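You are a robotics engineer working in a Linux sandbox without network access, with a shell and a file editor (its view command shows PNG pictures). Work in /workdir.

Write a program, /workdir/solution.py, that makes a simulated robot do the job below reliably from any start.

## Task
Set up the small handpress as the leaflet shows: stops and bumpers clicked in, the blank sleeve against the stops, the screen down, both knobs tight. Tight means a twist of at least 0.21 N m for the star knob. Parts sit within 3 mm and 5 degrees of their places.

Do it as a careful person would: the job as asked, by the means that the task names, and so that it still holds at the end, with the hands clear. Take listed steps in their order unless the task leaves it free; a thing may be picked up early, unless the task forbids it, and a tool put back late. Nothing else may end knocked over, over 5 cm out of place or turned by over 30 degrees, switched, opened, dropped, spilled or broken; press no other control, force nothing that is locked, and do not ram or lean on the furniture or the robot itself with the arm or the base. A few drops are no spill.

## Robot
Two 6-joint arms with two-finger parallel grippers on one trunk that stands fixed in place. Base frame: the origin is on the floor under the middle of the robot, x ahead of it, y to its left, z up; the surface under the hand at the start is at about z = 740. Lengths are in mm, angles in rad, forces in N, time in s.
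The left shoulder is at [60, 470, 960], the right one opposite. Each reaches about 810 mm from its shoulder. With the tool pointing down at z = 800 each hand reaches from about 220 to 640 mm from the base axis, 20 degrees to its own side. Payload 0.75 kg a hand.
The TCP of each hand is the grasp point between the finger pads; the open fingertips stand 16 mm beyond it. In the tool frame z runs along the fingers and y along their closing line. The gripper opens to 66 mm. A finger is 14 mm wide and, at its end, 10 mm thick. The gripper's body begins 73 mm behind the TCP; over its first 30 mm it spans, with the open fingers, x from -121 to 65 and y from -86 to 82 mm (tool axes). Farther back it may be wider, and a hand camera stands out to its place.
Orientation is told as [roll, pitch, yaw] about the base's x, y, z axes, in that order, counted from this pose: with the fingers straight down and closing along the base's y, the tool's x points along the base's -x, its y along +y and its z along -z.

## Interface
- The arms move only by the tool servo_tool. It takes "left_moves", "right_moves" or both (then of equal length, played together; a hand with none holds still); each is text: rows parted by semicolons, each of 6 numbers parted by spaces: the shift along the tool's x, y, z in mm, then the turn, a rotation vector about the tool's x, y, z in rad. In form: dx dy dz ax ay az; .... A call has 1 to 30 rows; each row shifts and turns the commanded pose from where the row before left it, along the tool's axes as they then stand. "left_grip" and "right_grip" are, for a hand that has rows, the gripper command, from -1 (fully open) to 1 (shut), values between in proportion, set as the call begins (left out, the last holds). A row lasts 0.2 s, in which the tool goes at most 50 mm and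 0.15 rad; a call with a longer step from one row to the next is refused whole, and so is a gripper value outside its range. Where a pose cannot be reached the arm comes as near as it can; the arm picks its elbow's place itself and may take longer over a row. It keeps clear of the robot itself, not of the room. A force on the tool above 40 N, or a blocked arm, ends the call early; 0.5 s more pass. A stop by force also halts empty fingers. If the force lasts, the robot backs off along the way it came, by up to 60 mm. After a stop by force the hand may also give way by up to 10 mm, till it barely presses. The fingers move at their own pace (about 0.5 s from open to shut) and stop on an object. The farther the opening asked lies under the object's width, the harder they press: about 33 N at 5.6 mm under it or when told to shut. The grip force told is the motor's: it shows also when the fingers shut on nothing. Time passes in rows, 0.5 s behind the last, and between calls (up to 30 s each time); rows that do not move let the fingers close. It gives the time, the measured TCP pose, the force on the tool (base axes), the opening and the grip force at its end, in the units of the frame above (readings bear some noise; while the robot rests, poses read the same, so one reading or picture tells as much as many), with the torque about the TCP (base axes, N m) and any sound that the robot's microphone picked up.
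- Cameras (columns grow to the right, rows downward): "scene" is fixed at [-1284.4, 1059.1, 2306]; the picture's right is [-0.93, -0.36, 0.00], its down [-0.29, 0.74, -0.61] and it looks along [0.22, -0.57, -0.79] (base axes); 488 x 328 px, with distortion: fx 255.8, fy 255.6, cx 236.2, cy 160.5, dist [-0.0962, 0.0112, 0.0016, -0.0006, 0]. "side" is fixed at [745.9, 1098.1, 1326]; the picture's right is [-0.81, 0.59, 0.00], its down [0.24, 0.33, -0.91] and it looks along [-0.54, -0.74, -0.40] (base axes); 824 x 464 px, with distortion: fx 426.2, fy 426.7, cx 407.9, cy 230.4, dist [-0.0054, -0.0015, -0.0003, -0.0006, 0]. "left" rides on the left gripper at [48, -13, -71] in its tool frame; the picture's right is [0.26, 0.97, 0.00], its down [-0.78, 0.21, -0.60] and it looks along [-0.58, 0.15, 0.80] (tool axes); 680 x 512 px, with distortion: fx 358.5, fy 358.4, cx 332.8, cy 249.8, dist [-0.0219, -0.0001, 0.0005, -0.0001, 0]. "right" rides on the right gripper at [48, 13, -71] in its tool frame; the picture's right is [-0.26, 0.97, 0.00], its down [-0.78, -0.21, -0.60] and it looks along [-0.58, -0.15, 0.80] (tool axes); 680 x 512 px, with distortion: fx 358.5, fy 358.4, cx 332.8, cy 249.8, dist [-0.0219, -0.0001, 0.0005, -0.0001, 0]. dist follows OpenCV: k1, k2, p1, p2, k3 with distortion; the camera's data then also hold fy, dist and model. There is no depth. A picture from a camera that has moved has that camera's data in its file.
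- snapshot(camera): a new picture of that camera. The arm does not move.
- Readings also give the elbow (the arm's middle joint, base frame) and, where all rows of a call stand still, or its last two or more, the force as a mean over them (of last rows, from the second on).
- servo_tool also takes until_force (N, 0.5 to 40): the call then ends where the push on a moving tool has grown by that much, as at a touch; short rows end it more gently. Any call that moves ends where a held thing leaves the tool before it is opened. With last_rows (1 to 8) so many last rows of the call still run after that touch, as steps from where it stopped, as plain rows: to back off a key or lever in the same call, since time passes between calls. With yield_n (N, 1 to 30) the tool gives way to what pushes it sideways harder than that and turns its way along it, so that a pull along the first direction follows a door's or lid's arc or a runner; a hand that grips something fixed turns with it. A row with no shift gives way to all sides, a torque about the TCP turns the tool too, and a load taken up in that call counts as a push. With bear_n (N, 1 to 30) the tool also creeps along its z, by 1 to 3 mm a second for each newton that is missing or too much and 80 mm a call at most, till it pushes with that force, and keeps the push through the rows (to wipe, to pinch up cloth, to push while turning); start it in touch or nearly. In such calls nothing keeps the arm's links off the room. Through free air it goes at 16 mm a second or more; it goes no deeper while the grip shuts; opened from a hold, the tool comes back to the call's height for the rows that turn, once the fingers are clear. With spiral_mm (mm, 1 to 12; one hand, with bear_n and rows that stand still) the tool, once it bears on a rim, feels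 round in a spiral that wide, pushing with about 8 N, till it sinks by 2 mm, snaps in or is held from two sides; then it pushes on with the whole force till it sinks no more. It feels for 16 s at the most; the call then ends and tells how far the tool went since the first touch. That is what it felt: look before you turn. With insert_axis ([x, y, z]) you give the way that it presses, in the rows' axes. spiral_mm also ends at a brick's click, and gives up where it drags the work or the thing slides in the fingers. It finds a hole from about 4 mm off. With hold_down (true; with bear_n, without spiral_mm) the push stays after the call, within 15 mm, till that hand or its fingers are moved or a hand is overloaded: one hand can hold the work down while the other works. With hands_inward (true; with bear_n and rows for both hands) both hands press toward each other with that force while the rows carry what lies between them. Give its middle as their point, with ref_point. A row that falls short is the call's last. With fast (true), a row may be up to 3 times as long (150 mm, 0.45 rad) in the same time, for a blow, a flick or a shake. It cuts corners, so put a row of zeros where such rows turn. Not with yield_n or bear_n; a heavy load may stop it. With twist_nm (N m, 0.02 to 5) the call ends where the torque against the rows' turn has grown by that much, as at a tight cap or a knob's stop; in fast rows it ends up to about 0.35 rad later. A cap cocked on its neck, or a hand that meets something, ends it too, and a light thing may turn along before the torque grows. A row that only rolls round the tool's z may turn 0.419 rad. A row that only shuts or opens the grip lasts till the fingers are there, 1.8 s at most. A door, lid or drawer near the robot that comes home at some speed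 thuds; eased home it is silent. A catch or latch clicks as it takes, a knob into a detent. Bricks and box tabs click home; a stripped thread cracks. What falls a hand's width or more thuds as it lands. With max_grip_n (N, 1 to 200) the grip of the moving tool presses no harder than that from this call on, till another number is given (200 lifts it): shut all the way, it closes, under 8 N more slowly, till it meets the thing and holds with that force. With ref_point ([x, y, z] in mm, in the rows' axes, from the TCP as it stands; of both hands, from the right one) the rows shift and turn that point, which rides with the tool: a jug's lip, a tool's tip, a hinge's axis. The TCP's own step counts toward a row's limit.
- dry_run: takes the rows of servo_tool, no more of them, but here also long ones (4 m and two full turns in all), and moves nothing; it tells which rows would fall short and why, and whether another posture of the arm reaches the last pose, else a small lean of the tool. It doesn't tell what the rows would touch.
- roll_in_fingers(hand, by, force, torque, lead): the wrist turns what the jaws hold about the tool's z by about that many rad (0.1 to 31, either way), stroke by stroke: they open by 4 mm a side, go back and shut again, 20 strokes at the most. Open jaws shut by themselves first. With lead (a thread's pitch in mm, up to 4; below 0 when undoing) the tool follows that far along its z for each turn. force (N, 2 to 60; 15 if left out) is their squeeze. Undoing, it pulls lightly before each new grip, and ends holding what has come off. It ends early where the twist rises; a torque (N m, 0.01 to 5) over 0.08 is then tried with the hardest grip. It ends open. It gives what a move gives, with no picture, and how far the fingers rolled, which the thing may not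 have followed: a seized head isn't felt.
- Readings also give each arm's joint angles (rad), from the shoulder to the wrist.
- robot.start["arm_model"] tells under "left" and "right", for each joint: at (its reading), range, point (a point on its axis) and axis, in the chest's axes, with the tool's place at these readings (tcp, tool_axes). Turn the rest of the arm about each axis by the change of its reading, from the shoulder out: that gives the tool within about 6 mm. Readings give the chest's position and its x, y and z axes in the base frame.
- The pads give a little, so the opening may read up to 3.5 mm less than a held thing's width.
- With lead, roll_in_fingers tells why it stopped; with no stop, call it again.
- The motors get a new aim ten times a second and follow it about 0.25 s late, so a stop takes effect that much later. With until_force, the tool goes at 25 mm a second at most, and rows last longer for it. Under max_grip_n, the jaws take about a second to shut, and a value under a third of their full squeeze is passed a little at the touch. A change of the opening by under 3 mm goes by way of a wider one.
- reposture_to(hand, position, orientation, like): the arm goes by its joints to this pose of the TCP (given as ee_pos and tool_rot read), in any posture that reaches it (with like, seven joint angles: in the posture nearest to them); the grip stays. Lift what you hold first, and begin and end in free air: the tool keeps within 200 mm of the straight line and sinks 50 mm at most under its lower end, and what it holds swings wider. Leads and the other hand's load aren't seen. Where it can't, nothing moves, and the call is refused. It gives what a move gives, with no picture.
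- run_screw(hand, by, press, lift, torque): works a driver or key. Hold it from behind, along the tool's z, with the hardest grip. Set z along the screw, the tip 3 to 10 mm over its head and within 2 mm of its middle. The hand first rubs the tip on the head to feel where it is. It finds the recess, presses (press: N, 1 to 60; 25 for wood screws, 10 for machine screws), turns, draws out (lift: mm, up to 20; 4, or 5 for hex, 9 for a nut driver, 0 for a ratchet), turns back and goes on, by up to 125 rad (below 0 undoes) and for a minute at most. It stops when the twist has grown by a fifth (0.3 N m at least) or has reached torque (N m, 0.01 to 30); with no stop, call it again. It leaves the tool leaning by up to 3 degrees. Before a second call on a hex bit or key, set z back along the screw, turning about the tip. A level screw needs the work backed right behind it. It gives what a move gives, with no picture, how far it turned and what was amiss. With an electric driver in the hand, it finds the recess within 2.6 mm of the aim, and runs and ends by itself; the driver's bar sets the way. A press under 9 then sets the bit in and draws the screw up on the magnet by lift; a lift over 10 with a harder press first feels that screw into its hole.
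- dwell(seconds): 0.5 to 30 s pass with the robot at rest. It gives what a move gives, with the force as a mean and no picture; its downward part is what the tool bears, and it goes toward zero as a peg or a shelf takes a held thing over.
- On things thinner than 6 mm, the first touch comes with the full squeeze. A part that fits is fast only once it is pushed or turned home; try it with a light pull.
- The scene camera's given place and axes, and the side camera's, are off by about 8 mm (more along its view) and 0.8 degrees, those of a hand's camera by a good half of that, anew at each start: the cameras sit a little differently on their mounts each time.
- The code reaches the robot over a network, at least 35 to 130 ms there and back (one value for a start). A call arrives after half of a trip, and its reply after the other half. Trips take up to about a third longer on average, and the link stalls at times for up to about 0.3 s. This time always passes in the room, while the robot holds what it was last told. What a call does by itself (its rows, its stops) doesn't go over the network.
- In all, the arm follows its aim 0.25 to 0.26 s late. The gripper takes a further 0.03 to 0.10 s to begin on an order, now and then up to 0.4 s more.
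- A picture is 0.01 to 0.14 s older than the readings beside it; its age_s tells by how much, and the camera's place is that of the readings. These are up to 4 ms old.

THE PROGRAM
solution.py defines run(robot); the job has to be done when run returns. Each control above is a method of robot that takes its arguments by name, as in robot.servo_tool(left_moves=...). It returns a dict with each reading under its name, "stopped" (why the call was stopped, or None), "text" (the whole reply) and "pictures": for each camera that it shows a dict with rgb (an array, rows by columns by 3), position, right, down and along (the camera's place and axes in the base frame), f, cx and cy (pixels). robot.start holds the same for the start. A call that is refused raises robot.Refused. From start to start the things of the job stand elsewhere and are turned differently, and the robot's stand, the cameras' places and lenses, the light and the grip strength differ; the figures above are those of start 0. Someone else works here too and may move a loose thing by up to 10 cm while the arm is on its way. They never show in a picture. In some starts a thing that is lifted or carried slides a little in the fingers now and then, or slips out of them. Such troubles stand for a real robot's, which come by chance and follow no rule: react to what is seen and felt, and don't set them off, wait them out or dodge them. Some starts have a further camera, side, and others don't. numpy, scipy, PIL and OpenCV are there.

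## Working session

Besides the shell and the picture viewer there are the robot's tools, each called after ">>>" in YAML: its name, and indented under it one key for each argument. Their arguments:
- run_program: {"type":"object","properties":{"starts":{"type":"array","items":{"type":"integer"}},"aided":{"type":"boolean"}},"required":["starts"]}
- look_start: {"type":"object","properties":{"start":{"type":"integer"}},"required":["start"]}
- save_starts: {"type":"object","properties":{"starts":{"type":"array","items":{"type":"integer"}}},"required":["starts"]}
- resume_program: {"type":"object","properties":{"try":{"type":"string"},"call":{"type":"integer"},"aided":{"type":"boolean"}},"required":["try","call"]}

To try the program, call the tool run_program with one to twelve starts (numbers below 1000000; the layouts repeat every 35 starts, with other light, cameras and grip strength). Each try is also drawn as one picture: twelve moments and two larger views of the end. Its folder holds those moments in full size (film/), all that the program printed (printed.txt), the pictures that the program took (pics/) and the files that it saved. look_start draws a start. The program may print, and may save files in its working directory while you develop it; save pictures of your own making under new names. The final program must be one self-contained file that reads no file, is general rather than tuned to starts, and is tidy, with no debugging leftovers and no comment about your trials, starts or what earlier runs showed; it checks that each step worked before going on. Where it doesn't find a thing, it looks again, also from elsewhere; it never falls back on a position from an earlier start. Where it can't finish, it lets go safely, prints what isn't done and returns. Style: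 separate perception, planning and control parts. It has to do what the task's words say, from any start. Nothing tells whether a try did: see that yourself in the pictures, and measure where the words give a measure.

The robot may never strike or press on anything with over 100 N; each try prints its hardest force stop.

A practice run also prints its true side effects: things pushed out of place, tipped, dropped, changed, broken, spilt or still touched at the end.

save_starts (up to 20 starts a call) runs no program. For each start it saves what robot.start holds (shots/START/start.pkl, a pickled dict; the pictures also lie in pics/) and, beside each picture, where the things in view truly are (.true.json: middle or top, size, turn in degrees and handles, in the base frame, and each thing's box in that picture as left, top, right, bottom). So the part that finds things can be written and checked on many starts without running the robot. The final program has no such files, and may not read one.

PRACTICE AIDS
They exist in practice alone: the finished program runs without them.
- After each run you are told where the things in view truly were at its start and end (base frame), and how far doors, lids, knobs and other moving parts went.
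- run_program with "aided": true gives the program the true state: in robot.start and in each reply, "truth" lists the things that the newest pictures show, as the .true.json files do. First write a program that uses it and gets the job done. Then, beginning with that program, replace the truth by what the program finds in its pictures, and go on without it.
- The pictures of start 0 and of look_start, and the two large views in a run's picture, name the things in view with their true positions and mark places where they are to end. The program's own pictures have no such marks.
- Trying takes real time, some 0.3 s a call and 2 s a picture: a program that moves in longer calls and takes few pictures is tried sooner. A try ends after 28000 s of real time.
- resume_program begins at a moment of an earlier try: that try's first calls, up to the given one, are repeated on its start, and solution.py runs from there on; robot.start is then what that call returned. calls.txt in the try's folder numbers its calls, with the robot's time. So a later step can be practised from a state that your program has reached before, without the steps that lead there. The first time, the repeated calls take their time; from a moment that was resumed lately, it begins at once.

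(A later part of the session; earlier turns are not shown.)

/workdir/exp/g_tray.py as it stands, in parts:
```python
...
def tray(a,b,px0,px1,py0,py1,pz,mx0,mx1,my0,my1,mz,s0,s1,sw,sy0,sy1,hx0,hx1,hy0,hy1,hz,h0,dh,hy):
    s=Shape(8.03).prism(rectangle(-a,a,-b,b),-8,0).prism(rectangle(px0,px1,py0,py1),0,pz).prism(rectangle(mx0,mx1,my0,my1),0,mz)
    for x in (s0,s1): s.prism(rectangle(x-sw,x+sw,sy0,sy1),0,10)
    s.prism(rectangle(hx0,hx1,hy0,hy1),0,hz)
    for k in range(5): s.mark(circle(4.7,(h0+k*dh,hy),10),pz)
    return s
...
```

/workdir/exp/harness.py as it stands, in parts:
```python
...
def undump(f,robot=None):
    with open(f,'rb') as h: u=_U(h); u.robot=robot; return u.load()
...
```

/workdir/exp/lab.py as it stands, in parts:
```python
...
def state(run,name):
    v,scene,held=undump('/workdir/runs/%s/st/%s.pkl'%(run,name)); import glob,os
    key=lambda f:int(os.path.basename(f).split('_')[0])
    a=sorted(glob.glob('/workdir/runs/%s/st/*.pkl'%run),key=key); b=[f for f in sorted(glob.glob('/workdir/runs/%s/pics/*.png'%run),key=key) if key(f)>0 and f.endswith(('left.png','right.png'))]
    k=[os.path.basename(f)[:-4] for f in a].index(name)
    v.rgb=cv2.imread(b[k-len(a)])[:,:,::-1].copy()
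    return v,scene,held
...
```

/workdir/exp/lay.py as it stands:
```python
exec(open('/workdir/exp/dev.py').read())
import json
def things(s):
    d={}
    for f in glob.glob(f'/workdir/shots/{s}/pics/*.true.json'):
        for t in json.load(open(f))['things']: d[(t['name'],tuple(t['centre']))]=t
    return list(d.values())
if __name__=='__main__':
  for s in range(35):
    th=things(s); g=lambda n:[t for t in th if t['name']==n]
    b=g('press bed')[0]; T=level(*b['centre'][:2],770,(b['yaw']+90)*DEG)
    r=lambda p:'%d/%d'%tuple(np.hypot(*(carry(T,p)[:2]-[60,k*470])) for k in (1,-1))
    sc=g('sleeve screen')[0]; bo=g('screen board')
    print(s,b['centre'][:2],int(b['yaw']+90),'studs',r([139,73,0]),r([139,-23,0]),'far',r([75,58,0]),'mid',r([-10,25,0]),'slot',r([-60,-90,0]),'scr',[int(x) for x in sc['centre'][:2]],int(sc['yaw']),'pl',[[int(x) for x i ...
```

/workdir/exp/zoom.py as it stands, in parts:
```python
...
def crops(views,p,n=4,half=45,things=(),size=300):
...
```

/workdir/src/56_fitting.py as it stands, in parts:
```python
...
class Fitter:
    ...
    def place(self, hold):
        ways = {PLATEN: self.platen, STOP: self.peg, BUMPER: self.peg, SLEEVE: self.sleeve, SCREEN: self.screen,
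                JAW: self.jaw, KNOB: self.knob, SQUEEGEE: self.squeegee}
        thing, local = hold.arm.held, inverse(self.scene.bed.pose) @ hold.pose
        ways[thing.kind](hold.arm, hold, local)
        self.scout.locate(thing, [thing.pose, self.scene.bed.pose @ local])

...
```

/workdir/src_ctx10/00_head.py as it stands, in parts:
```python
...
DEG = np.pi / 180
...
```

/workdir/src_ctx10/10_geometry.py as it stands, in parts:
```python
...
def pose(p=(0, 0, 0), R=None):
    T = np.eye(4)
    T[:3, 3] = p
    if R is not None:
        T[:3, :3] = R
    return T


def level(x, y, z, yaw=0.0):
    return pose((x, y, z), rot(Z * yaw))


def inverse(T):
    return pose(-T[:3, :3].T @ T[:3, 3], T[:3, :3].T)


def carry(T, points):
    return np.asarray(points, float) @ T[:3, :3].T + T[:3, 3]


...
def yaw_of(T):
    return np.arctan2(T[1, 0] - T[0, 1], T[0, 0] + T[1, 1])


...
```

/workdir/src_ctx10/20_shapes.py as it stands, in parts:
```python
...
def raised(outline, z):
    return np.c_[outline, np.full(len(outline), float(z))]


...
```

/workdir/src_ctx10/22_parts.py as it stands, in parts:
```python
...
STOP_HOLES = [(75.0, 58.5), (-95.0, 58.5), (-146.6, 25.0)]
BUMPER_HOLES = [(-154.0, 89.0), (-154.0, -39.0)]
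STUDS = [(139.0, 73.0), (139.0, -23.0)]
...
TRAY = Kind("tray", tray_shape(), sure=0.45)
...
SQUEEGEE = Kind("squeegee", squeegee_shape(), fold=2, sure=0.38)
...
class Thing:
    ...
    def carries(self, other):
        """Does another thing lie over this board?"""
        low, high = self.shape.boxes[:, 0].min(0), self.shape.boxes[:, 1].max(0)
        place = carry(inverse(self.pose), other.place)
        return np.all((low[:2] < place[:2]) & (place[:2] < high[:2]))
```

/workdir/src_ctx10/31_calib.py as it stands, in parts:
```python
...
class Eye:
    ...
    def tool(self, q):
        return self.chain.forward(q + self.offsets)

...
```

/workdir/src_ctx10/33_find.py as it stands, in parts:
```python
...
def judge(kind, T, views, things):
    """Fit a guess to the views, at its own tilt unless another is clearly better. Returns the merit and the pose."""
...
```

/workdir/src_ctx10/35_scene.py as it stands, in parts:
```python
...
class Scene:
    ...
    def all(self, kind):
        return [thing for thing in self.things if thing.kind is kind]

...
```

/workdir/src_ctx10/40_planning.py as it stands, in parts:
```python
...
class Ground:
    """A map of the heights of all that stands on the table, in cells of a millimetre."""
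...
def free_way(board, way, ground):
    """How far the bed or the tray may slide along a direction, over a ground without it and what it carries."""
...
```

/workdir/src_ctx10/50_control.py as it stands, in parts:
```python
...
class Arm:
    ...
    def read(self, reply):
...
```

```bash
cd /workdir; cat src/30_view.py src/33_find.py
```

```text
# ----------------------------------------------------------------------------
# Perception: pictures and edges
# ----------------------------------------------------------------------------

BORDER = np.array(list(itertools.product((0, 340, 680), (0, 256, 512))), float)     # pixels round a hand's picture


def sample(image, pixels):
    """Interpolated values of an image at an array of pixel positions."""
    flat = pixels.reshape(-1, pixels.shape[-2], 2).astype(np.float32)
    values = cv2.remap(image, flat, None, cv2.INTER_LINEAR, borderMode=cv2.BORDER_REPLICATE)
    return values.reshape(pixels.shape[:-1] + image.shape[2:]).astype(np.float32)


def colour_step(difference, mean):
    """Size of a change of colour, relative to the brightness at which it happens."""
    grey = difference.mean(-1)
    tint = difference - grey[..., None]
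    return np.sqrt(grey ** 2 + (tint ** 2).sum(-1)) / (mean.mean(-1) + 25)


class View:
    """A picture of a hand camera, with the pose from which it was taken."""

    def __init__(self, eye, picture, q, opening):
        self.eye, self.q, self.opening = eye, q, opening
        self.rgb = np.ascontiguousarray(picture["rgb"][:, :, :3])
        self.K = np.array([[picture["f"], 0, picture["cx"] - 0.5],
                           [0, picture.get("fy", picture["f"]), picture["cy"] - 0.5], [0, 0, 1]])
        self.dist = np.asarray(picture.get("dist", np.zeros(5)), float)
        self.pose = eye.tool(q) @ eye.mount
        self.mask = None

    @property
    def origin(self):
        return self.pose[:3, 3]

    @property
    def tool(self):
        return self.pose @ inverse(self.eye.mount)

    def pixels(self, local):
        """Pixels of points given in the camera's frame."""
        depth = np.maximum(local[..., 2], 1.0)
        x, y = local[..., 0] / depth, local[..., 1] / depth
        k1, k2, p1, p2, _ = self.dist
        r2 = np.minimum(x * x + y * y, 3.0)
        radial = 1 + r2 * (k1 + k2 * r2)
        u = x * radial + 2 * p1 * x * y + p2 * (r2 + 2 * x * x)
        v = y * radial + p1 * (r2 + 2 * y * y) + 2 * p2 * x * y
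        return np.stack([self.K[0, 0] * u + self.K[0, 2], self.K[1, 1] * v + self.K[1, 2]], -1)

    def project(self, points):
        return self.pixels((points - self.origin) @ self.pose[:3, :3])

    def slopes(self, points):
        """Change of each point's pixel with its place (n x 2 x 3)."""
        ahead, behind = self.project(points + 0.05 * np.array([np.eye(3), -np.eye(3)])[:, :, None])
        return np.moveaxis(ahead - behind, 0, -1) * 10

    def rays(self, pixels):
        flat = cv2.undistortPoints(np.asarray(pixels, float).reshape(-1, 1, 2), self.K, self.dist)[:, 0]
        return unit(np.c_[flat, np.ones(len(flat))] @ self.pose[:3, :3].T)

    def on_plane(self, pixels, z):
        rays = self.rays(pixels)
        return self.origin + rays * ((z - self.origin[2]) / np.minimum(rays[:, 2:], -1e-3))

    def free(self):
        """The pixels that the fingers leave free."""
        if self.mask is None:
            self.mask = np.full(self.rgb.shape[:2], 255, np.uint8)
            to_camera = inverse(self.eye.mount)
            for side, solid in itertools.product((1, -1), FINGER):
                corners = carry(to_camera, (solid.corners + Y * self.opening / 2) * [1, side, 1])
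                cuts = [a + (b - a) * (a[2] - 8) / (a[2] - b[2])
                        for a in corners[corners[:, 2] > 8] for b in corners[corners[:, 2] <= 8]]
                hull = cv2.convexHull(self.pixels(np.array([*corners[corners[:, 2] > 8], *cuts])).astype(np.int32))
                cv2.fillConvexPoly(self.mask, hull, 0)
            self.mask = cv2.erode(self.mask, np.ones((5, 5), np.uint8), borderValue=0,
                                  borderType=cv2.BORDER_CONSTANT)
        return self.mask

    def beside(self, things):
        """The pixels that the fingers and some things leave free."""
        mask = self.free().copy()
        for thing in things:
            corners = carry(inverse(self.pose) @ thing.pose, thing.shape.corners())
            if corners[:, 2].min() > 20:
                cv2.fillConvexPoly(mask, cv2.convexHull(self.pixels(corners).astype(np.int32)), 0)
        return mask

    def shows(self, points):
        pixels = np.round(self.project(points)).astype(int)
        height, width = self.rgb.shape[:2]
        u, v = np.clip(pixels[..., 0], 0, width - 1), np.clip(pixels[..., 1], 0, height - 1)
        return (self.free()[v, u] > 0) & ((points - self.origin) @ self.pose[:3, 2] > 20)


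class Edges:
    """The edge points of a posed shape that one view shows."""

    def __init__(self, view, shape, T, others=()):
        eye = carry(inverse(T), view.origin)
        points = carry(T, shape.edges[:, 0])
        index = np.flatnonzero(shape.facing(eye) & view.shows(points))
        for other, S in [(shape, T), *others] if len(index) else []:
            back = inverse(S)
            local, eye = carry(back, points), carry(back, view.origin)
            for solid in other.in_the_way(local, eye):
                index = index[~solid.hides(local[index], eye, -0.2 if other is shape else 0.0)]
        self.view, self.index, self.points = view, index, points[index]
        self.pixels = view.project(self.points)
        slopes = view.slopes(self.points)
        self.along = unit(np.einsum("nij,nj->ni", slopes, shape.edges[index, 1] @ T[:3, :3].T))
        self.across = self.along[:, ::-1] * [1, -1]
        self.slopes = np.einsum("ni,nij->nj", self.across, slopes)

    def contrast(self, reach):
        """Offsets across the edges, and how strong an edge the picture has at each."""
        offsets = np.arange(-reach - 2, reach + 3.0)
        line = self.pixels[:, None] + self.across[:, None] * offsets[:, None]
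        left, middle, right = (sample(self.view.rgb, line + k * self.along[:, None]) for k in (-1.5, 0, 1.5))
        mean = (left + middle + right) / 3
        across = colour_step(mean[:, 2:] - mean[:, :-2], mean[:, 1:-1])
        along = colour_step(right - left, mean)[:, 1:-1] / 1.5
        return offsets[1:-1], np.maximum(across - 0.7 * along, 0)

    def search(self, reach):
        """Per point: how many pixels away the likeliest edge lies, and its weight."""
        if not len(self.index):
            return np.zeros(0), np.zeros(0)
        offsets, strength = self.contrast(reach)
        before, at, after = strength[:, :-2], strength[:, 1:-1], strength[:, 2:]
        merit = np.sqrt(at) * (at >= before) * (at >= after) * np.exp(-0.7 * (offsets[1:-1] / reach) ** 2)
        n, k = np.arange(len(merit)), merit.argmax(1)
        a, b, c = before[n, k], at[n, k], after[n, k]
        found = offsets[k + 1] + np.clip(0.5 * (a - c) / np.minimum(a - 2 * b + c, -1e-6), -0.5, 0.5)
        return found, np.clip((b - 0.02) / 0.08, 0, 1) * (merit[n, k] > 0)

    def support(self):
        """Per point, from 0 to 1: does the picture have an edge right there?"""
        found, weight = self.search(2)
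        return weight * np.exp(-0.5 * (found / 0.9) ** 2)

    def rows(self, about):
        """Change of each offset with a twist of the shape about a point."""
        return np.c_[self.slopes, np.cross(self.points - about, self.slopes)]


def robust_solve(rows, found, weight, scale, stiffness, pull):
    """The step x that best meets rows @ x = found and stays near pull, with few false edges heeded."""
    step = np.zeros(rows.shape[1])
    for width in (3 * scale, 1.5 * scale, scale, scale):
        w = weight / (1 + ((rows @ step - found) / width) ** 2) ** 2 / max(1.0, scale) ** 2
        step = np.linalg.solve(rows.T @ (rows * w[:, None]) + stiffness, rows.T @ (w * found) + stiffness @ pull)
    return step


def fit_shape(shape, T, views, slack, others=(), reaches=(6, 4, 2, 2), pinned=(0, 0, 0)):
    """Move a shape onto its edges; slack is how far it may shift and turn per axis, but not along pinned."""
    start, stiffness = T, np.diag(1 / np.asarray(slack, float) ** 2)
    stiffness[:3, :3] += 50 * np.outer(pinned, pinned)
    for reach in reaches:
        seen = [Edges(view, shape, T, others) for view in views]
        found, weight = np.concatenate([edges.search(reach) for edges in seen], 1)
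        rows = np.concatenate([edges.rows(T[:3, 3]) for edges in seen])
        T = nudged(T, robust_solve(rows, found, weight, 0.4 * reach, stiffness, twist_between(T, start)))
    return T


def agreement(shape, T, views, others=()):
    """The share of a shape's edges that the views confirm, and how many points tell so."""
    support = np.concatenate([Edges(view, shape, T, others).support() for view in views])
    return support.sum() / (len(support) + 8), len(support)


def confirmation(shape, T, views, others=()):
    """Like the agreement, but low also where only the edges that run one way are confirmed."""
    seen = [Edges(view, shape, T, others) for view in views]
    support = np.concatenate([edges.support() for edges in seen])
    tangents = np.concatenate([shape.edges[edges.index, 1] for edges in seen])
    shares = [(support[along].sum() + 2) / (along.sum() + 4) for along in np.abs(tangents[:, :2].T) > 0.7]
    return min(support.sum() / (len(support) + 8), 1.5 * min(shares))


# ----------------------------------------------------------------------------
# Perception: searching for things
# ----------------------------------------------------------------------------

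def tones(rgb):
    """Lightness, redness and yellowness of colours."""
    r, g, b = np.moveaxis(np.log(rgb.astype(np.float32) + 10), -1, 0)
    return np.stack([g, r - g, g - b], -1)


class Relief:
    """Top views of a part of the table at many heights; an edge stands out in the one at its own height."""

    CELL, RISE = 1.5, 3.0
    UNIT = np.float32(4096)     # the pictures' tones are kept as whole numbers

    def __init__(self, views, low, high, tall=()):
        """The tall things are left out of the pictures, since they may hide others."""
        self.views, self.corner = views, np.array(low[:2], float)
        self.size = tuple(((np.array(high[:2]) - self.corner) / self.CELL).astype(int))
        self.pictures = [cv2.undistort((self.UNIT * np.dstack([tones(view.rgb), view.beside(tall) > 0]))
                                       .astype(np.int16), view.K, view.dist) for view in views]
        self.spots = np.moveaxis(np.indices(self.size), 0, -1) * self.CELL + self.corner
        self.layers = {}

    def layer(self, k):
        """Per cell of the k-th top view: the edge that runs there, as a doubled angle, and the tones."""
        if k not in self.layers:
            z, edges, sums = k * self.RISE, np.zeros(self.size, np.complex64), np.zeros((*self.size, 4), np.float32)
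            for view, picture in zip(self.views, self.pictures):
                height = view.origin[2] - z
                seen = (view.on_plane(BORDER, z).clip(view.origin - 2 * height, view.origin + 2 * height)[:, :2]
                        - self.corner) / self.CELL
                low, high = np.clip([seen.min(0), seen.max(0)], 0, self.size).astype(int)
                if np.any(high - low < 8):
                    continue
                origin = np.r_[self.corner + low * self.CELL, z] - view.origin
                to_pixels = view.K @ view.pose[:3, :3].T @ np.c_[self.CELL * Y, self.CELL * X, origin]
                top = cv2.warpPerspective(picture, to_pixels, tuple((high - low)[::-1].tolist()),
                                          flags=cv2.INTER_LINEAR | cv2.WARP_INVERSE_MAP) / self.UNIT
                x, y = (origin[a] + self.CELL * np.arange(high[a] - low[a], dtype=np.float32) for a in (0, 1))
                steep = np.maximum(1 - (x[:, None] ** 2 + y ** 2) / np.float32(2 * height) ** 2, 0)
                weight = steep * (cv2.erode(top[..., 3], np.ones((3, 3), np.uint8)) > 0.99)
                slope = cv2.Sobel(top[..., :3], -1, 0, 1) + 1j * cv2.Sobel(top[..., :3], -1, 1, 0)
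                edge = np.sum(slope ** 2, -1)
                window = np.s_[low[0]:high[0], low[1]:high[1]]
                edges[window] += weight * edge / (np.abs(edge) + 0.2)
                sums[window] += weight[..., None] * top
            pairs = (edges / (sums[..., 3] + 0.3)).view(np.float32).reshape(*self.size, 2)
            coarse = cv2.pyrDown(sums[..., :3] / (sums[..., 3:] + 1e-6))
            self.layers[k] = pairs.astype(np.float16), coarse.astype(np.float16)
        return self.layers[k]

    def edges(self, k, blur, heights):
        """The k-th top view's edges, blurred, but none where the given heights reach up to it."""
        pairs = self.layer(k)[0].astype(np.float32) * (heights < k * self.RISE)[..., None]
        return cv2.GaussianBlur(pairs, (0, 0), blur / self.CELL).view(np.complex64).ravel()

    def tones(self, z):
        coarse = self.layer(round(z / self.RISE))[1].astype(np.float32)
        return cv2.GaussianBlur(cv2.pyrUp(coarse, dstsize=self.size[::-1]), (0, 0), 1.4)

    def match(self, points, tangents, cells, edges):
        """How well an outline lies on the top views' edges, for each of some cells as its origin.

        Its four sides and its middle count for themselves, so that one long edge does not pass for all of it.
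        """
        sides, counts = np.zeros((5, len(cells)), np.complex64), np.zeros((5, 1), np.float32)
        inner = 0.3 * np.linalg.norm(points[:, :2], axis=1).max()
        for (x, y, z), (u, v, _) in zip(points.tolist(), tangents.tolist()):
            moved = cells + (round(x / self.CELL) * self.size[1] + round(y / self.CELL))
            side = 4 if np.hypot(x, y) < inner < 10 else 2 + (y > 0) if abs(u) > abs(v) else int(x > 0)
            sides[side] += edges(round(z / self.RISE)).take(moved, mode="clip") * complex(v, u) ** 2
            counts[side] += 1
        used = counts[:, 0] > 1
        return np.exp(np.log(np.maximum(sides.real[used] / counts[used], 0) + 0.03).mean(0))

    def guesses(self, kind, ground, tone, rises, count):
        """Likely poses of a kind of thing that rests at one of some heights over the table, a few for each place."""
        corners, core = kind.shape.corners(), kind.shape.solids[0].corners.mean(0)
        radius = np.linalg.norm(corners[:, :2], axis=1).max()
        blur, stride = (1.6, 2) if radius < 40 else (3.0, 3)
        heights, near = ground.heights(self.spots, 2), np.ones([int(min(radius, 70)) | 1] * 2, np.uint8)
        lowest, highest = cv2.erode(heights, near), cv2.dilate(heights, near)
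        blanked = heights + min(np.ptp(corners[:, 2]) - 6, 3)
        edges, found = functools.cache(lambda k: self.edges(k, blur, blanked)), []
        for rise, tilt in itertools.product(rises, kind.rests):
            z, rest = ground.table + rise, pose(R=rot(Y * tilt))
            rest = shifted(rest, (z - carry(rest, corners)[:, 2].min()) * Z - carry(rest, core) * [1, 1, 0])
            middle, chosen = carry(rest, core)[2], np.zeros(self.size, bool)
            chosen[::stride, ::stride] = True
            if len(rises) > 1:
                chosen &= (lowest < z + 2) & (highest > z - 4) & (heights < middle + 4)
            if kind.colour and chosen.any():
                chosen &= kind.colour(*np.moveaxis(self.tones(middle) - tone, -1, 0))
            if radius < 40 and chosen.any():
                busy = np.abs(edges(round(middle / self.RISE))).reshape(self.size)
                chosen &= cv2.blur(busy, (int(1.8 * radius),) * 2) > 0.04
            if not chosen.any():
                continue
            cells, spots, outline = np.flatnonzero(chosen), self.spots[chosen], kind.shape.from_above(rest)
            span = 2 * np.pi / ((kind.fold or 6) if abs(np.sin(tilt)) < 0.01 else 1)
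            for yaw in np.linspace(0, span, int(span * radius / (5 * blur)) + 2)[1:]:
                scores = self.match(*(part @ rot(-Z * yaw) for part in outline), cells, edges)
                for _ in range(count):
                    x, y = spots[scores.argmax()]
                    found.append((scores.max(), np.array([x, y]), level(x, y, 0, yaw) @ rest))
                    scores[(np.abs(spots[:, 0] - x) < 12) & (np.abs(spots[:, 1] - y) < 12)] = -1
        groups = []
        for score, spot, T in sorted(found, key=lambda guess: -guess[0]):
            group = next((poses for centre, poses in groups if np.abs(spot - centre).max() < 12), None)
            if group is None and len(groups) < count:
                groups.append((spot, [T]))
            elif group and len(group) < 6 and not any(kind.alike(T, other) for other in group):
                group.append(T)
        return [poses for _, poses in groups]


def judge(kind, T, views, things):
    """Fit a guess to the views, at its own tilt unless another is clearly better. Returns the merit and the pose."""
    corners = carry(T, kind.shape.corners())
    views = [view for view in views if view.shows(corners).any()]
    others = [(thing.shape, thing.pose) for thing in things if gap(thing.pose, T) < 320]
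    if not views:
        return 0.0, T
    small, fits = np.ptp(corners, axis=0).max() < 70, []
    for tilt, penalty in ((0.002, 0.0), (0.2 if small else 0.03, 0.04)):
        T = fit_shape(kind.shape, T, views, (3, 3, 2, tilt, tilt, 0.2 if small else 0.03), others,
                      (5, 3, 2, 2) if small or fits else (9, 6, 4, 2, 2))
        column = carry(T, kind.shape.solids[0].corners.mean(0)) + np.outer(np.arange(0, 15 if small else 0.5, 0.9), Z)
        buried = sum(any(shape.distance(carry(inverse(S), column + aside)).min() < 0 for shape, S in others)
                     for aside in raised(circle(4, count=4), 0)) > 2
        fits.append((0.0 if buried else confirmation(kind.shape, T, views, others) - penalty, T))
        if fits[0][0] < 0.2:
            break
    merit, T = max(fits, key=lambda fit: fit[0])
    if kind in (STOP, BUMPER) and merit > 0.4 and T[2, 2] > 0.95:
        # The head looks the same either way up, so the pose that explains more edges wins.
        flipped = judge(kind, T @ pose(kind.shape.corners()[:, 2].max() * Z, rot(X * np.pi)), views, things)
        return max((merit, T), flipped, key=lambda fit: agreement(kind.shape, fit[1], views, others)[1] * fit[0] ** 1.5)
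    return merit, T


def search(kind, relief, things, ground, tone, rises, count=1, hints=()):
    """The poses of up to so many things of a kind among those that are known, the surest first."""
    finds = [judge(kind, T, relief.views, things) for T in hints]
    for poses in relief.guesses(kind, ground, tone, rises, count + 2 + 2 * (kind.colour is None)):
        if len(kind.rests) == 1 and kind.fold == 1:
            poses = [poses[0], poses[0] @ level(0, 0, 0, np.pi)]
        fits = [judge(kind, T, relief.views, things) for T in poses[:2]]
        if max(fit[0] for fit in fits) > 0.3:
            fits += [judge(kind, T, relief.views, things) for T in poses[2:]]
        finds.append(max(fits, key=lambda fit: fit[0]))
    best, apart = [], 0.8 * np.ptp(kind.shape.corners(), axis=0)[:2].min()
    for merit, T in sorted(finds, key=lambda find: -find[0]):
        if all(gap(T, other) > apart for _, other in best):
            best.append((merit, T))
    log("  search", kind.name, *["%.2f %s t%.0f y%.0f" % (m, T[:3, 3].round(), tilt_of(T) / DEG, yaw_of(T) / DEG) for m, T in best[:count + 1]])
    return [T for merit, T in best[:count] if merit > kind.sure]
```

```bash
cd /workdir; sed -n 120,140p runs/054_start81/calls.txt | cut -c1-150; awk '$1>=126 && $1<=137' runs/054_start81/trace.txt | cut -c1-150,250-420; ls runs/054_start81/o0* | head -30 | tr '\n' ' '; head -30 runs/054_start81/log.txt | cut -c1-150
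```

```text
120 194.3 s servo_tool
121 194.4 s snapshot
122 197.0 s servo_tool
123 197.1 s snapshot
124 202.2 s servo_tool
125 205.0 s servo_tool
126 205.1 s snapshot
127 206.6 s servo_tool
128 206.7 s snapshot
129 207.9 s servo_tool
130 209.1 s servo_tool
131 210.3 s servo_tool
132 211.5 s servo_tool
133 212.7 s servo_tool
134 213.5 s servo_tool
135 214.3 s servo_tool
136 215.5 s servo_tool
137 216.7 s servo_tool
138 217.5 s reposture_to
139 218.3 s reposture_to
140 219.9 s servo_tool
127 r  4 q  0.10  0.90  1.05  0.09  1.09 -0.03 | dq    1.2   99.7  -21.1    0.6  -79.1    5.7 | lag    1.9  -12.0   -6.3    0.3   -9.1    4.7 | sag   
129 r  2 q  0.10  0.91  1.06  0.09  1.06 -0.03 | dq   -0.6   14.2    5.8    3.7  -27.8   -5.1 | lag    2.9   -2.2    3.6   -3.1   -7.2    2.6 | sag   
130 r  3 q  0.10  0.91  1.05  0.09  1.06 -0.03 | dq   -1.2    3.2   -5.8    2.2    2.7   -2.1 | lag    1.7   -0.8    0.3   -5.2    4.3    5.7 | sag   
131 r  3 q  0.10  0.91  1.07  0.10  1.05 -0.04 | dq   -0.2   -6.6   13.8    2.7  -14.0   -1.6 | lag    0.6   -7.0    2.8   -1.6   -2.2    5.2 | sag   
132 r  3 q  0.10  0.91  1.05  0.10  1.04 -0.04 | dq   -1.6    8.6  -18.2    1.5   -4.5   -1.8 | lag    5.9   14.6    3.9  -14.1   -9.6   15.3 | sag   
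133 r  3 q  0.10  0.92  1.04  0.11  1.06 -0.04 | dq   -1.9    8.3  -12.7    7.1   19.8   -1.7 | lag    2.4   24.9   12.1   -7.7   -2.6    2.3 | sag   
134 r  1 q  0.10  0.93  1.03  0.10  1.07 -0.04 | dq    0.6    4.1   -8.4   -3.7    8.3    2.1 | lag    6.0   30.2    7.8  -17.4   -0.5   12.9 | sag   
135 r  1 q  0.10  0.91  1.06  0.10  1.03 -0.04 | dq    0.6  -18.6   34.7   -1.1  -39.8    1.6 | lag    5.7   17.6   18.6  -20.7  -11.2   13.7 | sag   
136 r  1 q  0.14  0.91  1.07  0.10  1.02  0.00 | dq   43.9   -2.2    4.8    3.2   -9.0   37.2 | lag  -38.2   19.8   13.8  -23.9   -2.3  -23.5 | sag   
137 r  1 q  0.09  0.90  1.07  0.09  1.03 -0.03 | dq  -47.5   -3.1    4.7  -13.7    4.3  -30.7 | lag    9.3   22.8    9.0  -10.2   -6.6    7.2 | sag   
runs/054_start81/o001_bed.jpg runs/054_start81/o002_find_bed.jpg runs/054_start81/o003_bed.jpg runs/054_start81/o004_screen.jpg runs/054_start81/o005_screen.jpg runs/054_start81/o006_bed.jpg runs/054_start81/o007_bed.jpg runs/054_start81/o008_screen.jpg runs/054_start81/o009_bed.jpg runs/054_start81/o010_screen.jpg runs/054_start81/o011_bed.jpg runs/054_start81/o012_find_screen.jpg runs/054_start81/o013_jaw.jpg runs/054_start81/o014_jaw.jpg runs/054_start81/o015_find_bed.jpg runs/054_start81/o016_bed.jpg runs/054_start81/o017_find_jaw.jpg runs/054_start81/o018_jaw.jpg runs/054_start81/o019_jaw.jpg runs/054_start81/o020_find_bed.jpg runs/054_start81/o021_bed.jpg runs/054_start81/o022_find_jaw.jpg runs/054_start81/o023_find_jaw.jpg runs/054_start81/o024_jaw.jpg runs/054_start81/o025_jaw.jpg runs/054_start81/o026_bed.jpg runs/054_start81/o027_jaw.jpg runs/054_start81/o028_jaw.jpg runs/054_start81/o029_bed.jpg runs/054_start81/o030_bed.jpg   search bed 0.86 [476.  -8. 770.] t0 y-1
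cal 810 0.18 [476.02  -7.97 769.13] -0.8127321858483331
  search screen 0.93 [477. 362. 757.] t0 y-5
  search platen 0.79 [463. 223. 757.] t0 y175 0.27 [422. 227. 757.] t0 y175
  search sleeve 0.85 [ 448. -442.  756.] t0 y172 0.37 [ 410. -437.  756.] t0 y172
  search squeegee 0.37 [ 585. -349.  752.] t0 y87 0.25 [ 674. -119.  747.] t3 y-178
  search tray 0.65 [ 462. -345.  747.] t0 y-8
  search board 0.82 [473. 320. 747.] t0 y175 0.22 [ 482. -611.  745.] t0 y172
  search knob 0.86 [ 383. -290.  746.] t0 y22 0.83 [ 374. -357.  746.] t0 y22 0.31 [ 574. -153.  760.] t180 y90
  search jaw 0.73 [ 285. -368.  749.] t28 y31 0.68 [ 622. -405.  745.] t0 y9 0.38 [403. 368. 763.] t180 y-135
  search stop 0.74 [ 428. -166.  746.] t0 y33 0.69 [ 446. -238.  760.] t0 y31 0.63 [ 332. -259.  755.] t5 y59 0.24 [597. 348. 759.] t46 y-4
  search bumper 0.85 [ 576. -154.  747.] t0 y31 0.83 [ 474. -163.  748.] t0 y30 0.29 [ 305. -384.  761.] t57 y-52
  search squeegee 0.41 [ 382. -124.  747.] t0 y179 0.32 [ 584. -348.  751.] t0 y87
CHECKPOINT s0 55 93.0
  bed [-0.36  0.48 -0.02  0.02  0.04 -0.04] 0.83
  hook [ 0.29  1.22 -1.92]
   drag [-3.51  0.78 -1.06] [-5.8  -0.23  0.32]
   drag [-8.49  1.37 -0.85] [-7.   -0.64  0.57]
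   drag [-8.39  1.65 -0.77] [-10.    -1.14   0.81]
   drag [-10.2    1.83  -0.86] [-12.    -1.69   1.06]
   drag [-13.05   1.64  -0.55] [-14.    -2.18   1.23]
   drag [-18.1    1.52  -0.34] [-15.18  -2.64   1.33]
   drag [-24.8    0.89  -0.55] [-15.7   -2.91   1.49]
   drag [-33.58  -0.37  -0.12] [-15.39  -2.79   1.53]
   drag [-42.58  -0.96  -0.39] [-14.77  -2.51   1.65]
   drag [-44.92  -1.15  -0.18] [-14.66  -2.16   1.7 ]
  recognise bed 0.84 [ 2.73  0.69 -0.21 -0.08 -0.01  1.76]
  bed [-0.01  0.    0.01 -0.07  0.02  0.  ] 0.84
pulled 41 [-44.61  -2.19  -0.16] [-36.26   1.17  -0.22]
leg screen [476.57 361.96 757.11] 0.4   t 131
```

```bash
cd /workdir; grep -h "search squeegee" runs/05[1-4]_*/log.txt runs/048*/log.txt 2>/dev/null | awk '{print $3}' | sort -n | tr '\n' ' '; echo; cat exp/dev.py; sed -n 1,40p exp/f5.py; cat exp/zoom.py; ls runs/054_start81/st | head -40 | tr '\n' ' '
```

```text
0.19 0.24 0.24 0.25 0.26 0.26 0.26 0.28 0.28 0.28 0.28 0.29 0.29 0.29 0.30 0.32 0.32 0.32 0.33 0.34 0.37 0.37 0.37 0.41 0.57 0.61 0.61 0.62 0.62 0.62 0.62 0.62 0.63 0.63 0.64 0.64 0.64 0.65 0.67 0.68 
import sys,pickle,glob
import numpy as np
for _f in sorted(glob.glob('/workdir/src/*.py'))+['/workdir/exp/harness.py','/workdir/exp/lab.py']: exec(compile(open(_f).read(),_f,'exec'))
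exec(open('/workdir/exp/dev.py').read())
import re,resource,os
exec(open('/workdir/exp/lay.py').read().split('\n',1)[1].split('if __name')[0])
L=[]; log=lambda *a:L.append(' '.join(map(str,a)))
for f in sys.argv[1:]:
    n=int(f.split('start')[1])%35
    views,truth=undump('/workdir/runs/%s/survey.pkl'%f); t0=time.process_time(); L.clear()
    eyes=list(dict.fromkeys(v.eye for v in views))
    for e in eyes: e.told_mount=getattr(e,'told_mount',e.mount)
    S=Scene(); sc=Scout(types.SimpleNamespace(arms=[types.SimpleNamespace(eye=e) for e in eyes]),None,S)
    try: sc.calibrate(views)
    except Failure as e: print(n,'FAIL',e,L); continue
    miss=S.take_stock(Relief(views,*WORKSPACE)); miss=miss and S.take_stock(Relief(views,*WORKSPACE,S.all(SQUEEGEE))); os.makedirs('/workdir/scenes',exist_ok=True); dump(S,'/workdir/scenes/%d.pkl'%n)
    th=truth_things(things(n)); W=S.bed.pose@inverse([t for t in th if t.kind is BED][0].pose); out=[]
    for t in S.things:
        c=[W@o.pose for o in th if o.kind is t.kind]
        if not c: continue
        T=min(c,key=lambda T:gap(T,t.pose)); ok=gap(t.pose,T)<3.5 and (t.kind.alike(T,t.pose) or not t.kind.fold) and abs(tilt_of(T)-tilt_of(t.pose))<.1
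        if not ok and (gap(t.pose,T)<30 or len(c)==len(S.all(t.kind))): out.append('%s!(%s d%.0f t%.0f/%.0f)'%(t.kind.name,t.place.round(),gap(t.pose,T),tilt_of(t.pose)/DEG,tilt_of(T)/DEG))
    print(n,[k.name for k in miss],*out,'|',*[l.split()[1][:2]+' '+' '.join(x[2:] for x in re.findall(r'-?0\.\d\d(?= \[)',l)) for l in L if 'search' in l],'%.0fs'%(time.process_time()-t0),'%.0fMB'%(resource.getrusage(resource.RUSAGE_SELF).ru_maxrss/1e3),flush=True)
    for l in L:
        if any('search '+k.name in l for k in miss): print(n,l)
    del views
# python3 exp/zoom.py RUN x y z [n] : crops of the survey views round a spot (calibrated with the scene's eyes)
exec(open('/workdir/exp/dev.py').read())
import os
log=lambda *a:print(*a)
def calviews(f):
    c='/workdir/scenes/cal_%s.pkl'%f
    views,truth=undump('/workdir/runs/%s/survey.pkl'%f)
    eyes=list(dict.fromkeys(v.eye for v in views))
    if os.path.exists(c):
        P,E=pickle.load(open(c,'rb'))
        for v,p in zip(views,P): v.pose=p
        for e,d in zip(eyes,E): e.mount,e.offsets=d
        return views
    for e in eyes: e.told_mount=getattr(e,'told_mount',e.mount)
    Scout(types.SimpleNamespace(arms=[types.SimpleNamespace(eye=e) for e in eyes]),None,Scene()).calibrate(views)
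    pickle.dump(([v.pose for v in views],[(e.mount,e.offsets) for e in eyes]),open(c,'wb'))
    return views
def crops(views,p,n=4,half=45,things=(),size=300):
    vs=sorted([v for v in views if v.shows(p[None]).all()],key=lambda v:np.linalg.norm(v.origin-p))[:n]; out=[]
    for v in vs:
        c=v.project(p); h=half*358/np.linalg.norm(v.origin-p); s=size/2/h
        M=np.array([[s,0,size/2-s*c[0]],[0,s,size/2-s*c[1]]]); im=cv2.warpAffine(v.rgb[:,:,::-1],M,(size,size),flags=cv2.INTER_CUBIC)
        for sh,T in things:
            e=Edges(v,sh,T)
            if len(e.index):
                for q,w in zip(e.pixels@M[:,:2].T+M[:,2],e.support()): cv2.circle(im,tuple(np.round(q).astype(int)),1,(0,255,0) if w>.4 else (255,0,255),-1)
        out.append(im[::-1,::-1])
    while len(out)<n: out.append(np.zeros((size,size,3),np.uint8))
    return np.hstack(out)
004_left.pkl 005_right.pkl 007_left.pkl 008_right.pkl 010_left.pkl 011_right.pkl 013_left.pkl 014_right.pkl 016_left.pkl 017_right.pkl 019_left.pkl 020_right.pkl 022_left.pkl 023_right.pkl 025_left.pkl 026_right.pkl 028_left.pkl 029_right.pkl 031_left.pkl 032_right.pkl 035_right.pkl 037_right.pkl 039_right.pkl 041_right.pkl 043_right.pkl 045_right.pkl 047_right.pkl 049_right.pkl 051_right.pkl 053_right.pkl 055_right.pkl 058_left.pkl 076_left.pkl 078_left.pkl 080_left.pkl 082_left.pkl 090_left.pkl 092_left.pkl 095_right.pkl 097_right.pkl 
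```

```bash
cd /workdir; export OMP_NUM_THREADS=1 OPENBLAS_NUM_THREADS=1; cat >> exp/zoom.py <<'E'
def runviews(run,lo=0,hi=33,ck='s0'):
    J=undump('/workdir/runs/%s/%s.pkl'%(run,ck)); out=[]
    for f in sorted(os.listdir('/workdir/runs/%s/st'%run),key=lambda f:int(f.split('_')[0])):
        if lo<=int(f.split('_')[0])<=hi:
            v=state(run,f[:-4])[0]; v.eye=J.rig.left.eye if 'left' in f else J.rig.right.eye; v.pose=v.eye.tool(v.q)@v.eye.mount; v.mask=None; out.append(v)
    return J,out
E
cat > /tmp/t.py <<'E'
exec(open('/workdir/exp/zoom.py').read())
J,V=runviews('054_start81',0,56); S=J.scene; tray=S.all(TRAY)[0]
known=[t for t in S.things if t.kind is not SQUEEGEE]
rows=[]
for vs in (V[:20],V[20:]):
    m,T=judge(SQUEEGEE,tray.pose@level(125,14,3,np.pi/2),vs,known); print(m,(inverse(tray.pose)@T)[:3,3],yaw_of(inverse(tray.pose)@T)/DEG)
    rows.append(crops(vs,T[:3,3]+35*Z,5,70,[(SQUEEGEE.shape,T),(TRAY.shape,tray.pose)],320))
cv2.imwrite('v/a.png',np.vstack(rows))
for n in range(35):
    S=undump('scenes/%d.pkl'%n)
    if S.all(TRAY) and S.all(SQUEEGEE):
        L=inverse(S.all(TRAY)[0].pose)@S.all(SQUEEGEE)[0].pose; print(n,L[:3,3].round(1),round(yaw_of(L)/DEG),end=' ; ')
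    else: print(n,'none',end=' ; ')
E
python3 /tmp/t.py
```

```text
0.6644185258040531 [126.55  14.53   3.03] 89.99269628782739
0.49708421438016265 [125.33  14.31   1.41] 90.0286003731347
0 [127.2  13.9   3. ] 90 ; 1 [127.6  13.9   2.6] 90 ; 2 [127.9  13.9   3.1] 90 ; 3 [127.2  13.6   2.9] 90 ; 4 [126.9  13.6   2.5] 90 ; 5 [127.2  14.2   2.3] 90 ; 6 [127.3  13.6   2.2] 90 ; 7 [127.2  14.4   2.4] 90 ; 8 [127.   13.6   3. ] 90 ; 9 [127.   13.8   2.7] 90 ; 10 [127.2  13.8   2.1] 90 ; 11 [127.8  13.9   2.4] 90 ; 12 [127.2  14.3   3.2] 90 ; 13 [126.9  13.9   2. ] 90 ; 14 [127.1  14.2   2.9] 90 ; 15 [127.2  14.    3.1] 90 ; 16 [127.2  14.5   2.6] 90 ; 17 [127.1  13.6   2.4] 90 ; 18 [126.9  14.2   3. ] 90 ; 19 [127.6  13.8   2. ] 90 ; 20 [127.4  14.1   2. ] 90 ; 21 [126.9  13.3   3.8] 89 ; 22 [127.2  14.2   2.3] 90 ; 23 [126.9  14.2   3.6] 90 ; 24 [127.4  14.3   3.1] 90 ; 25 [127.5  13.9   2.2] 90 ; 26 [127.1  14.5   2.6] 90 ; 27 [126.8  13.8   1.8] 90 ; 28 [127.2  14.4   2.6] 90 ; 29 [127.3  13.7   2.2] 90 ; 30 [127.8  13.9   2.4] 90 ; 31 [127.6  13.4   2.5] 89 ; 32 [127.4  13.5   2.7] 90 ; 33 [127.5  13.5   2.2] 90 ; 34 [127.5  14.1   1.9] 90 ; 
```

View /workdir/v/a.png

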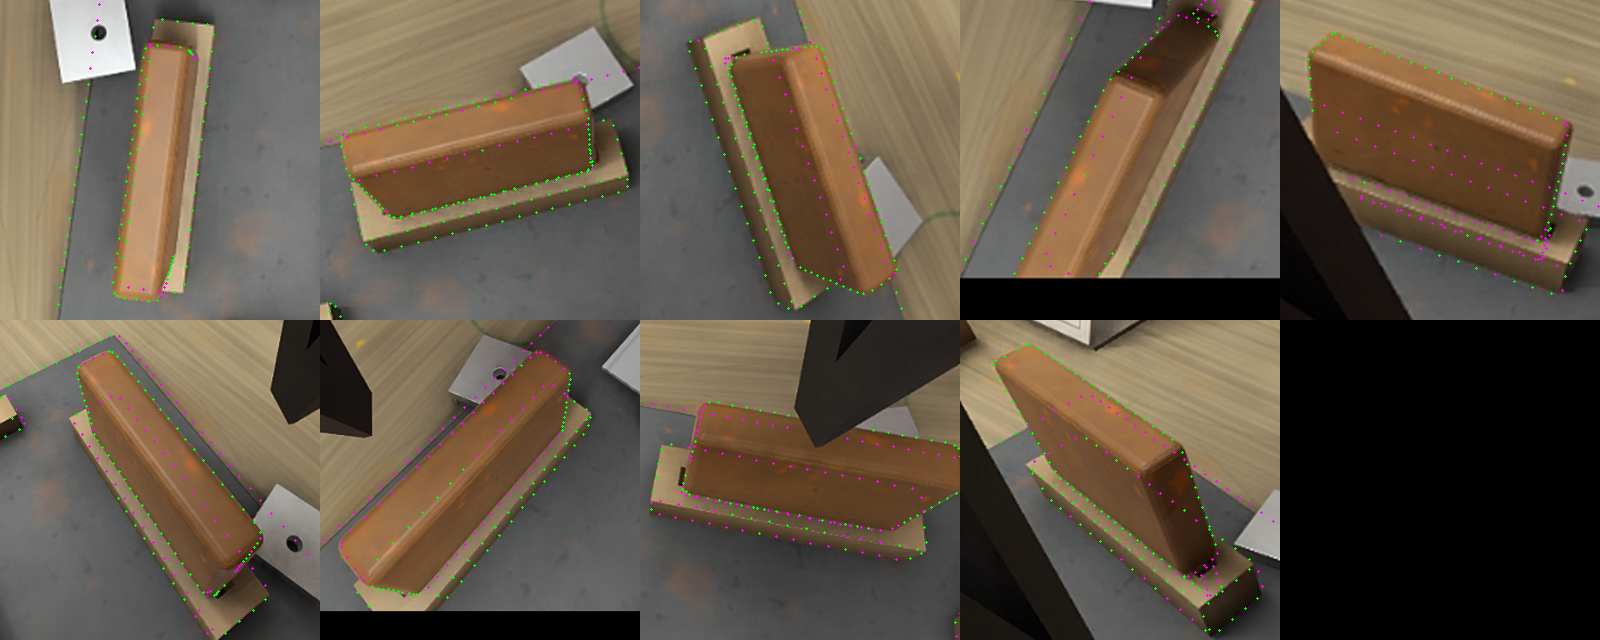

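```bash
cd /workdir; export OMP_NUM_THREADS=1 OPENBLAS_NUM_THREADS=1; cat exp/pl4.py exp/pl5.py; cat > /tmp/t.py <<'E'
exec(open('/workdir/exp/dev.py').read())
sh=np.array([[60,470,960.],[60,-470,960.]])
for n in range(35):
    S=undump('scenes/%d.pkl'%n); b=S.bed; g=Ground([t for t in S.things if not b.carries(t)],S.table)
    sp=carry(b.pose, raised(STUDS + STOP_HOLES + BUMPER_HOLES, 0))[:,None]-sh
    LEEWAY=100
    print(n,b.place.round(),round(yaw_of(b.pose)/DEG),'free',free_way(b,-X,g),[round(np.linalg.norm((sp-w*X)[...,:2],axis=2).min(1).max()) for w in (0,40,50,60)])
E
python3 /tmp/t.py
```

```text
exec(open('/workdir/exp/dev.py').read())
log=lambda *a:None
def setup(s):
    S=undump('/workdir/scenes/%d.pkl'%s); st=pickle.load(open(f'/workdir/shots/{s}/start.pkl','rb')); A=[Arm(h,st) for h in HANDS]
    return S,A
def gr(S,*w): return Ground([t for t in S.things if t not in w],S.table)
def pull(S,A):
    bed=S.bed; way=plan_pull(A,bed,gr(S,*filter(bed.carries,S.things)))
    if way>=8:
        arm,T=plan_hook(A,bed.pose,gr(S))
        if arm is None: return ' nohook'
        S.move_bed(shifted(bed.pose,-way*X)); return ' pull%d'%way
    return ''
def sim(s,upto=None):
    S,A=setup(s); out='%d:'%s; t0=time.time()
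    for n,(kind,seat) in enumerate(LEAFLET):
        if S.loose(SCREEN): out+=pull(S,A)
        if n==upto: return S,A
        C=S.loose(kind)
        if not C: out+=' ?'; continue
        for rnd in range(3):
            legs=[plan_leg(A,t,S.bed.pose,seat,gr(S,t),2) for t in C]; t,leg=min(zip(C,legs),key=lambda p:p[1].cost); C=[t]
            if np.isfinite(leg.cost):
                out+=' %s%.0f%s%s'%(kind.name[:2],leg.cost,'s'*leg.staged,'h'*(leg.take.arm is not leg.leave.arm)+('/%.0f'%(leg.leave.arc/DEG) if leg.leave.arc else '')); break
            out+=' %s![%s t%.0f]'%(kind.name,t.place.round(),tilt_of(t.pose)/DEG)
            sh=[(tr,x) for tr in S.all(TRAY) if (x:=plan_tray_shift(A,t,tr,S.things,S.table)) is not None]
            if sh: S.put(sh[0][0],shifted(sh[0][0].pose,sh[0][1])); out+=' tray%s'%sh[0][1][:2].round(); continue
            try: a,T,w=plan_push(A,t,gr(S,t)); t.pose=shifted(t.pose,w-3*unit(w)); out+=' push%s'%w[:2].round()
            except Failure: out+=' NOPUSH'; break
        else: out+=' GIVEUP'
        S.settle(t,seat)
    print(out,'%.0fs'%(time.time()-t0),flush=True)
if __name__=='__main__':
    for s in map(int,sys.argv[1:]): sim(s)
import sys; A_=sys.argv[1:]; sys.argv=sys.argv[:1]
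exec(open('/workdir/exp/pl4.py').read())
ims=[]
for s in map(int,A_):
    S,A=setup(s); g=gr(S); h=g.maps[0].reshape(g.SIZE)[100:680,150:1450]
    im=cv2.applyColorMap(np.clip((h-738)*6,0,255).astype(np.uint8),cv2.COLORMAP_TURBO)[::-1,::-1].copy(); cv2.putText(im,str(s),(10,40),0,1.2,(255,255,255),2); ims.append(im)
    print(s,'bed',S.bed.place,yaw_of(S.bed.pose)/DEG,A[0].chain.shoulder,A[1].chain.shoulder)
    print('  take',*['%s %.1f'%(t.kind.name[:3],grasp_cost(A,t.kind,t.pose,gr(S,t))) for t in S.things if t.kind not in(BED,TRAY,BOARD)])
    print('  seat',*['%s %.1f'%(k.name[:3],Access(A,grasps_for(k),k.twins(S.bed.pose@T),gr(S),k.drop).costs.min()) for k,T in LEAFLET])
cv2.imwrite('v/a.png',np.vstack(ims))
0 [433.   8. 769.] 0 free 100 [685, 655, 648, 641]
1 [473. -48. 769.] 1 free 100 [708, 677, 670, 662]
2 [519.  95. 769.] -1 free 100 [719, 686, 678, 670]
3 [477. -55. 771.] -1 free 100 [719, 688, 681, 673]
4 [ 477. -102.  769.] 0 free 100 [710, 679, 671, 664]
5 [468.  -1. 769.] 0 free 100 [705, 675, 667, 660]
6 [478.  -1. 768.] 0 free 100 [714, 683, 675, 668]
7 [469. -46. 771.] 0 free 100 [704, 673, 665, 658]
8 [520. -52. 768.] 0 free 100 [749, 717, 710, 702]
9 [521.  -5. 770.] 0 free 100 [744, 713, 705, 697]
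10 [469.  52. 770.] 0 free 100 [702, 672, 664, 657]
11 [475.  -7. 770.] -1 free 100 [706, 675, 667, 660]
12 [526. -34. 770.] -175 free 100 [763, 731, 723, 715]
13 [477.   8. 769.] 1 free 100 [721, 690, 683, 675]
14 [473.  -1. 770.] 0 free 100 [710, 679, 672, 664]
15 [521. -45. 769.] 0 free 100 [745, 714, 706, 698]
16 [484.   2. 769.] 0 free 100 [720, 689, 682, 674]
17 [ 471. -106.  769.] -1 free 100 [702, 671, 664, 656]
18 [540.   5. 769.] 180 free 100 [771, 739, 731, 723]
19 [476.  53. 769.] 0 free 100 [708, 677, 670, 662]
20 [470.   5. 768.] 1 free 100 [713, 682, 675, 668]
21 [521.  -1. 769.] 0 free 17 [747, 716, 708, 700]
22 [474. -50. 770.] 0 free 100 [710, 679, 672, 664]
23 [467. 105. 770.] 0 free 100 [670, 638, 630, 622]
24 [526. -48. 770.] 0 free 100 [751, 719, 712, 704]
25 [472.   3. 769.] 0 free 100 [712, 682, 674, 667]
26 [473.  -2. 768.] 0 free 100 [708, 678, 670, 663]
27 [475.   2. 769.] 0 free 100 [713, 682, 675, 667]
28 [479.  -2. 769.] -1 free 100 [713, 682, 674, 667]
29 [473.  50. 769.] 0 free 100 [708, 677, 669, 662]
30 [470.  49. 769.] 0 free 100 [706, 675, 668, 660]
31 [464.  53. 769.] 0 free 100 [699, 668, 661, 653]
32 [470. -99. 770.] 0 free 100 [706, 675, 668, 660]
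33 [476. -48. 770.] 1 free 100 [710, 679, 672, 664]
34 [471.   5. 769.] 1 free 100 [712, 682, 675, 667]
```

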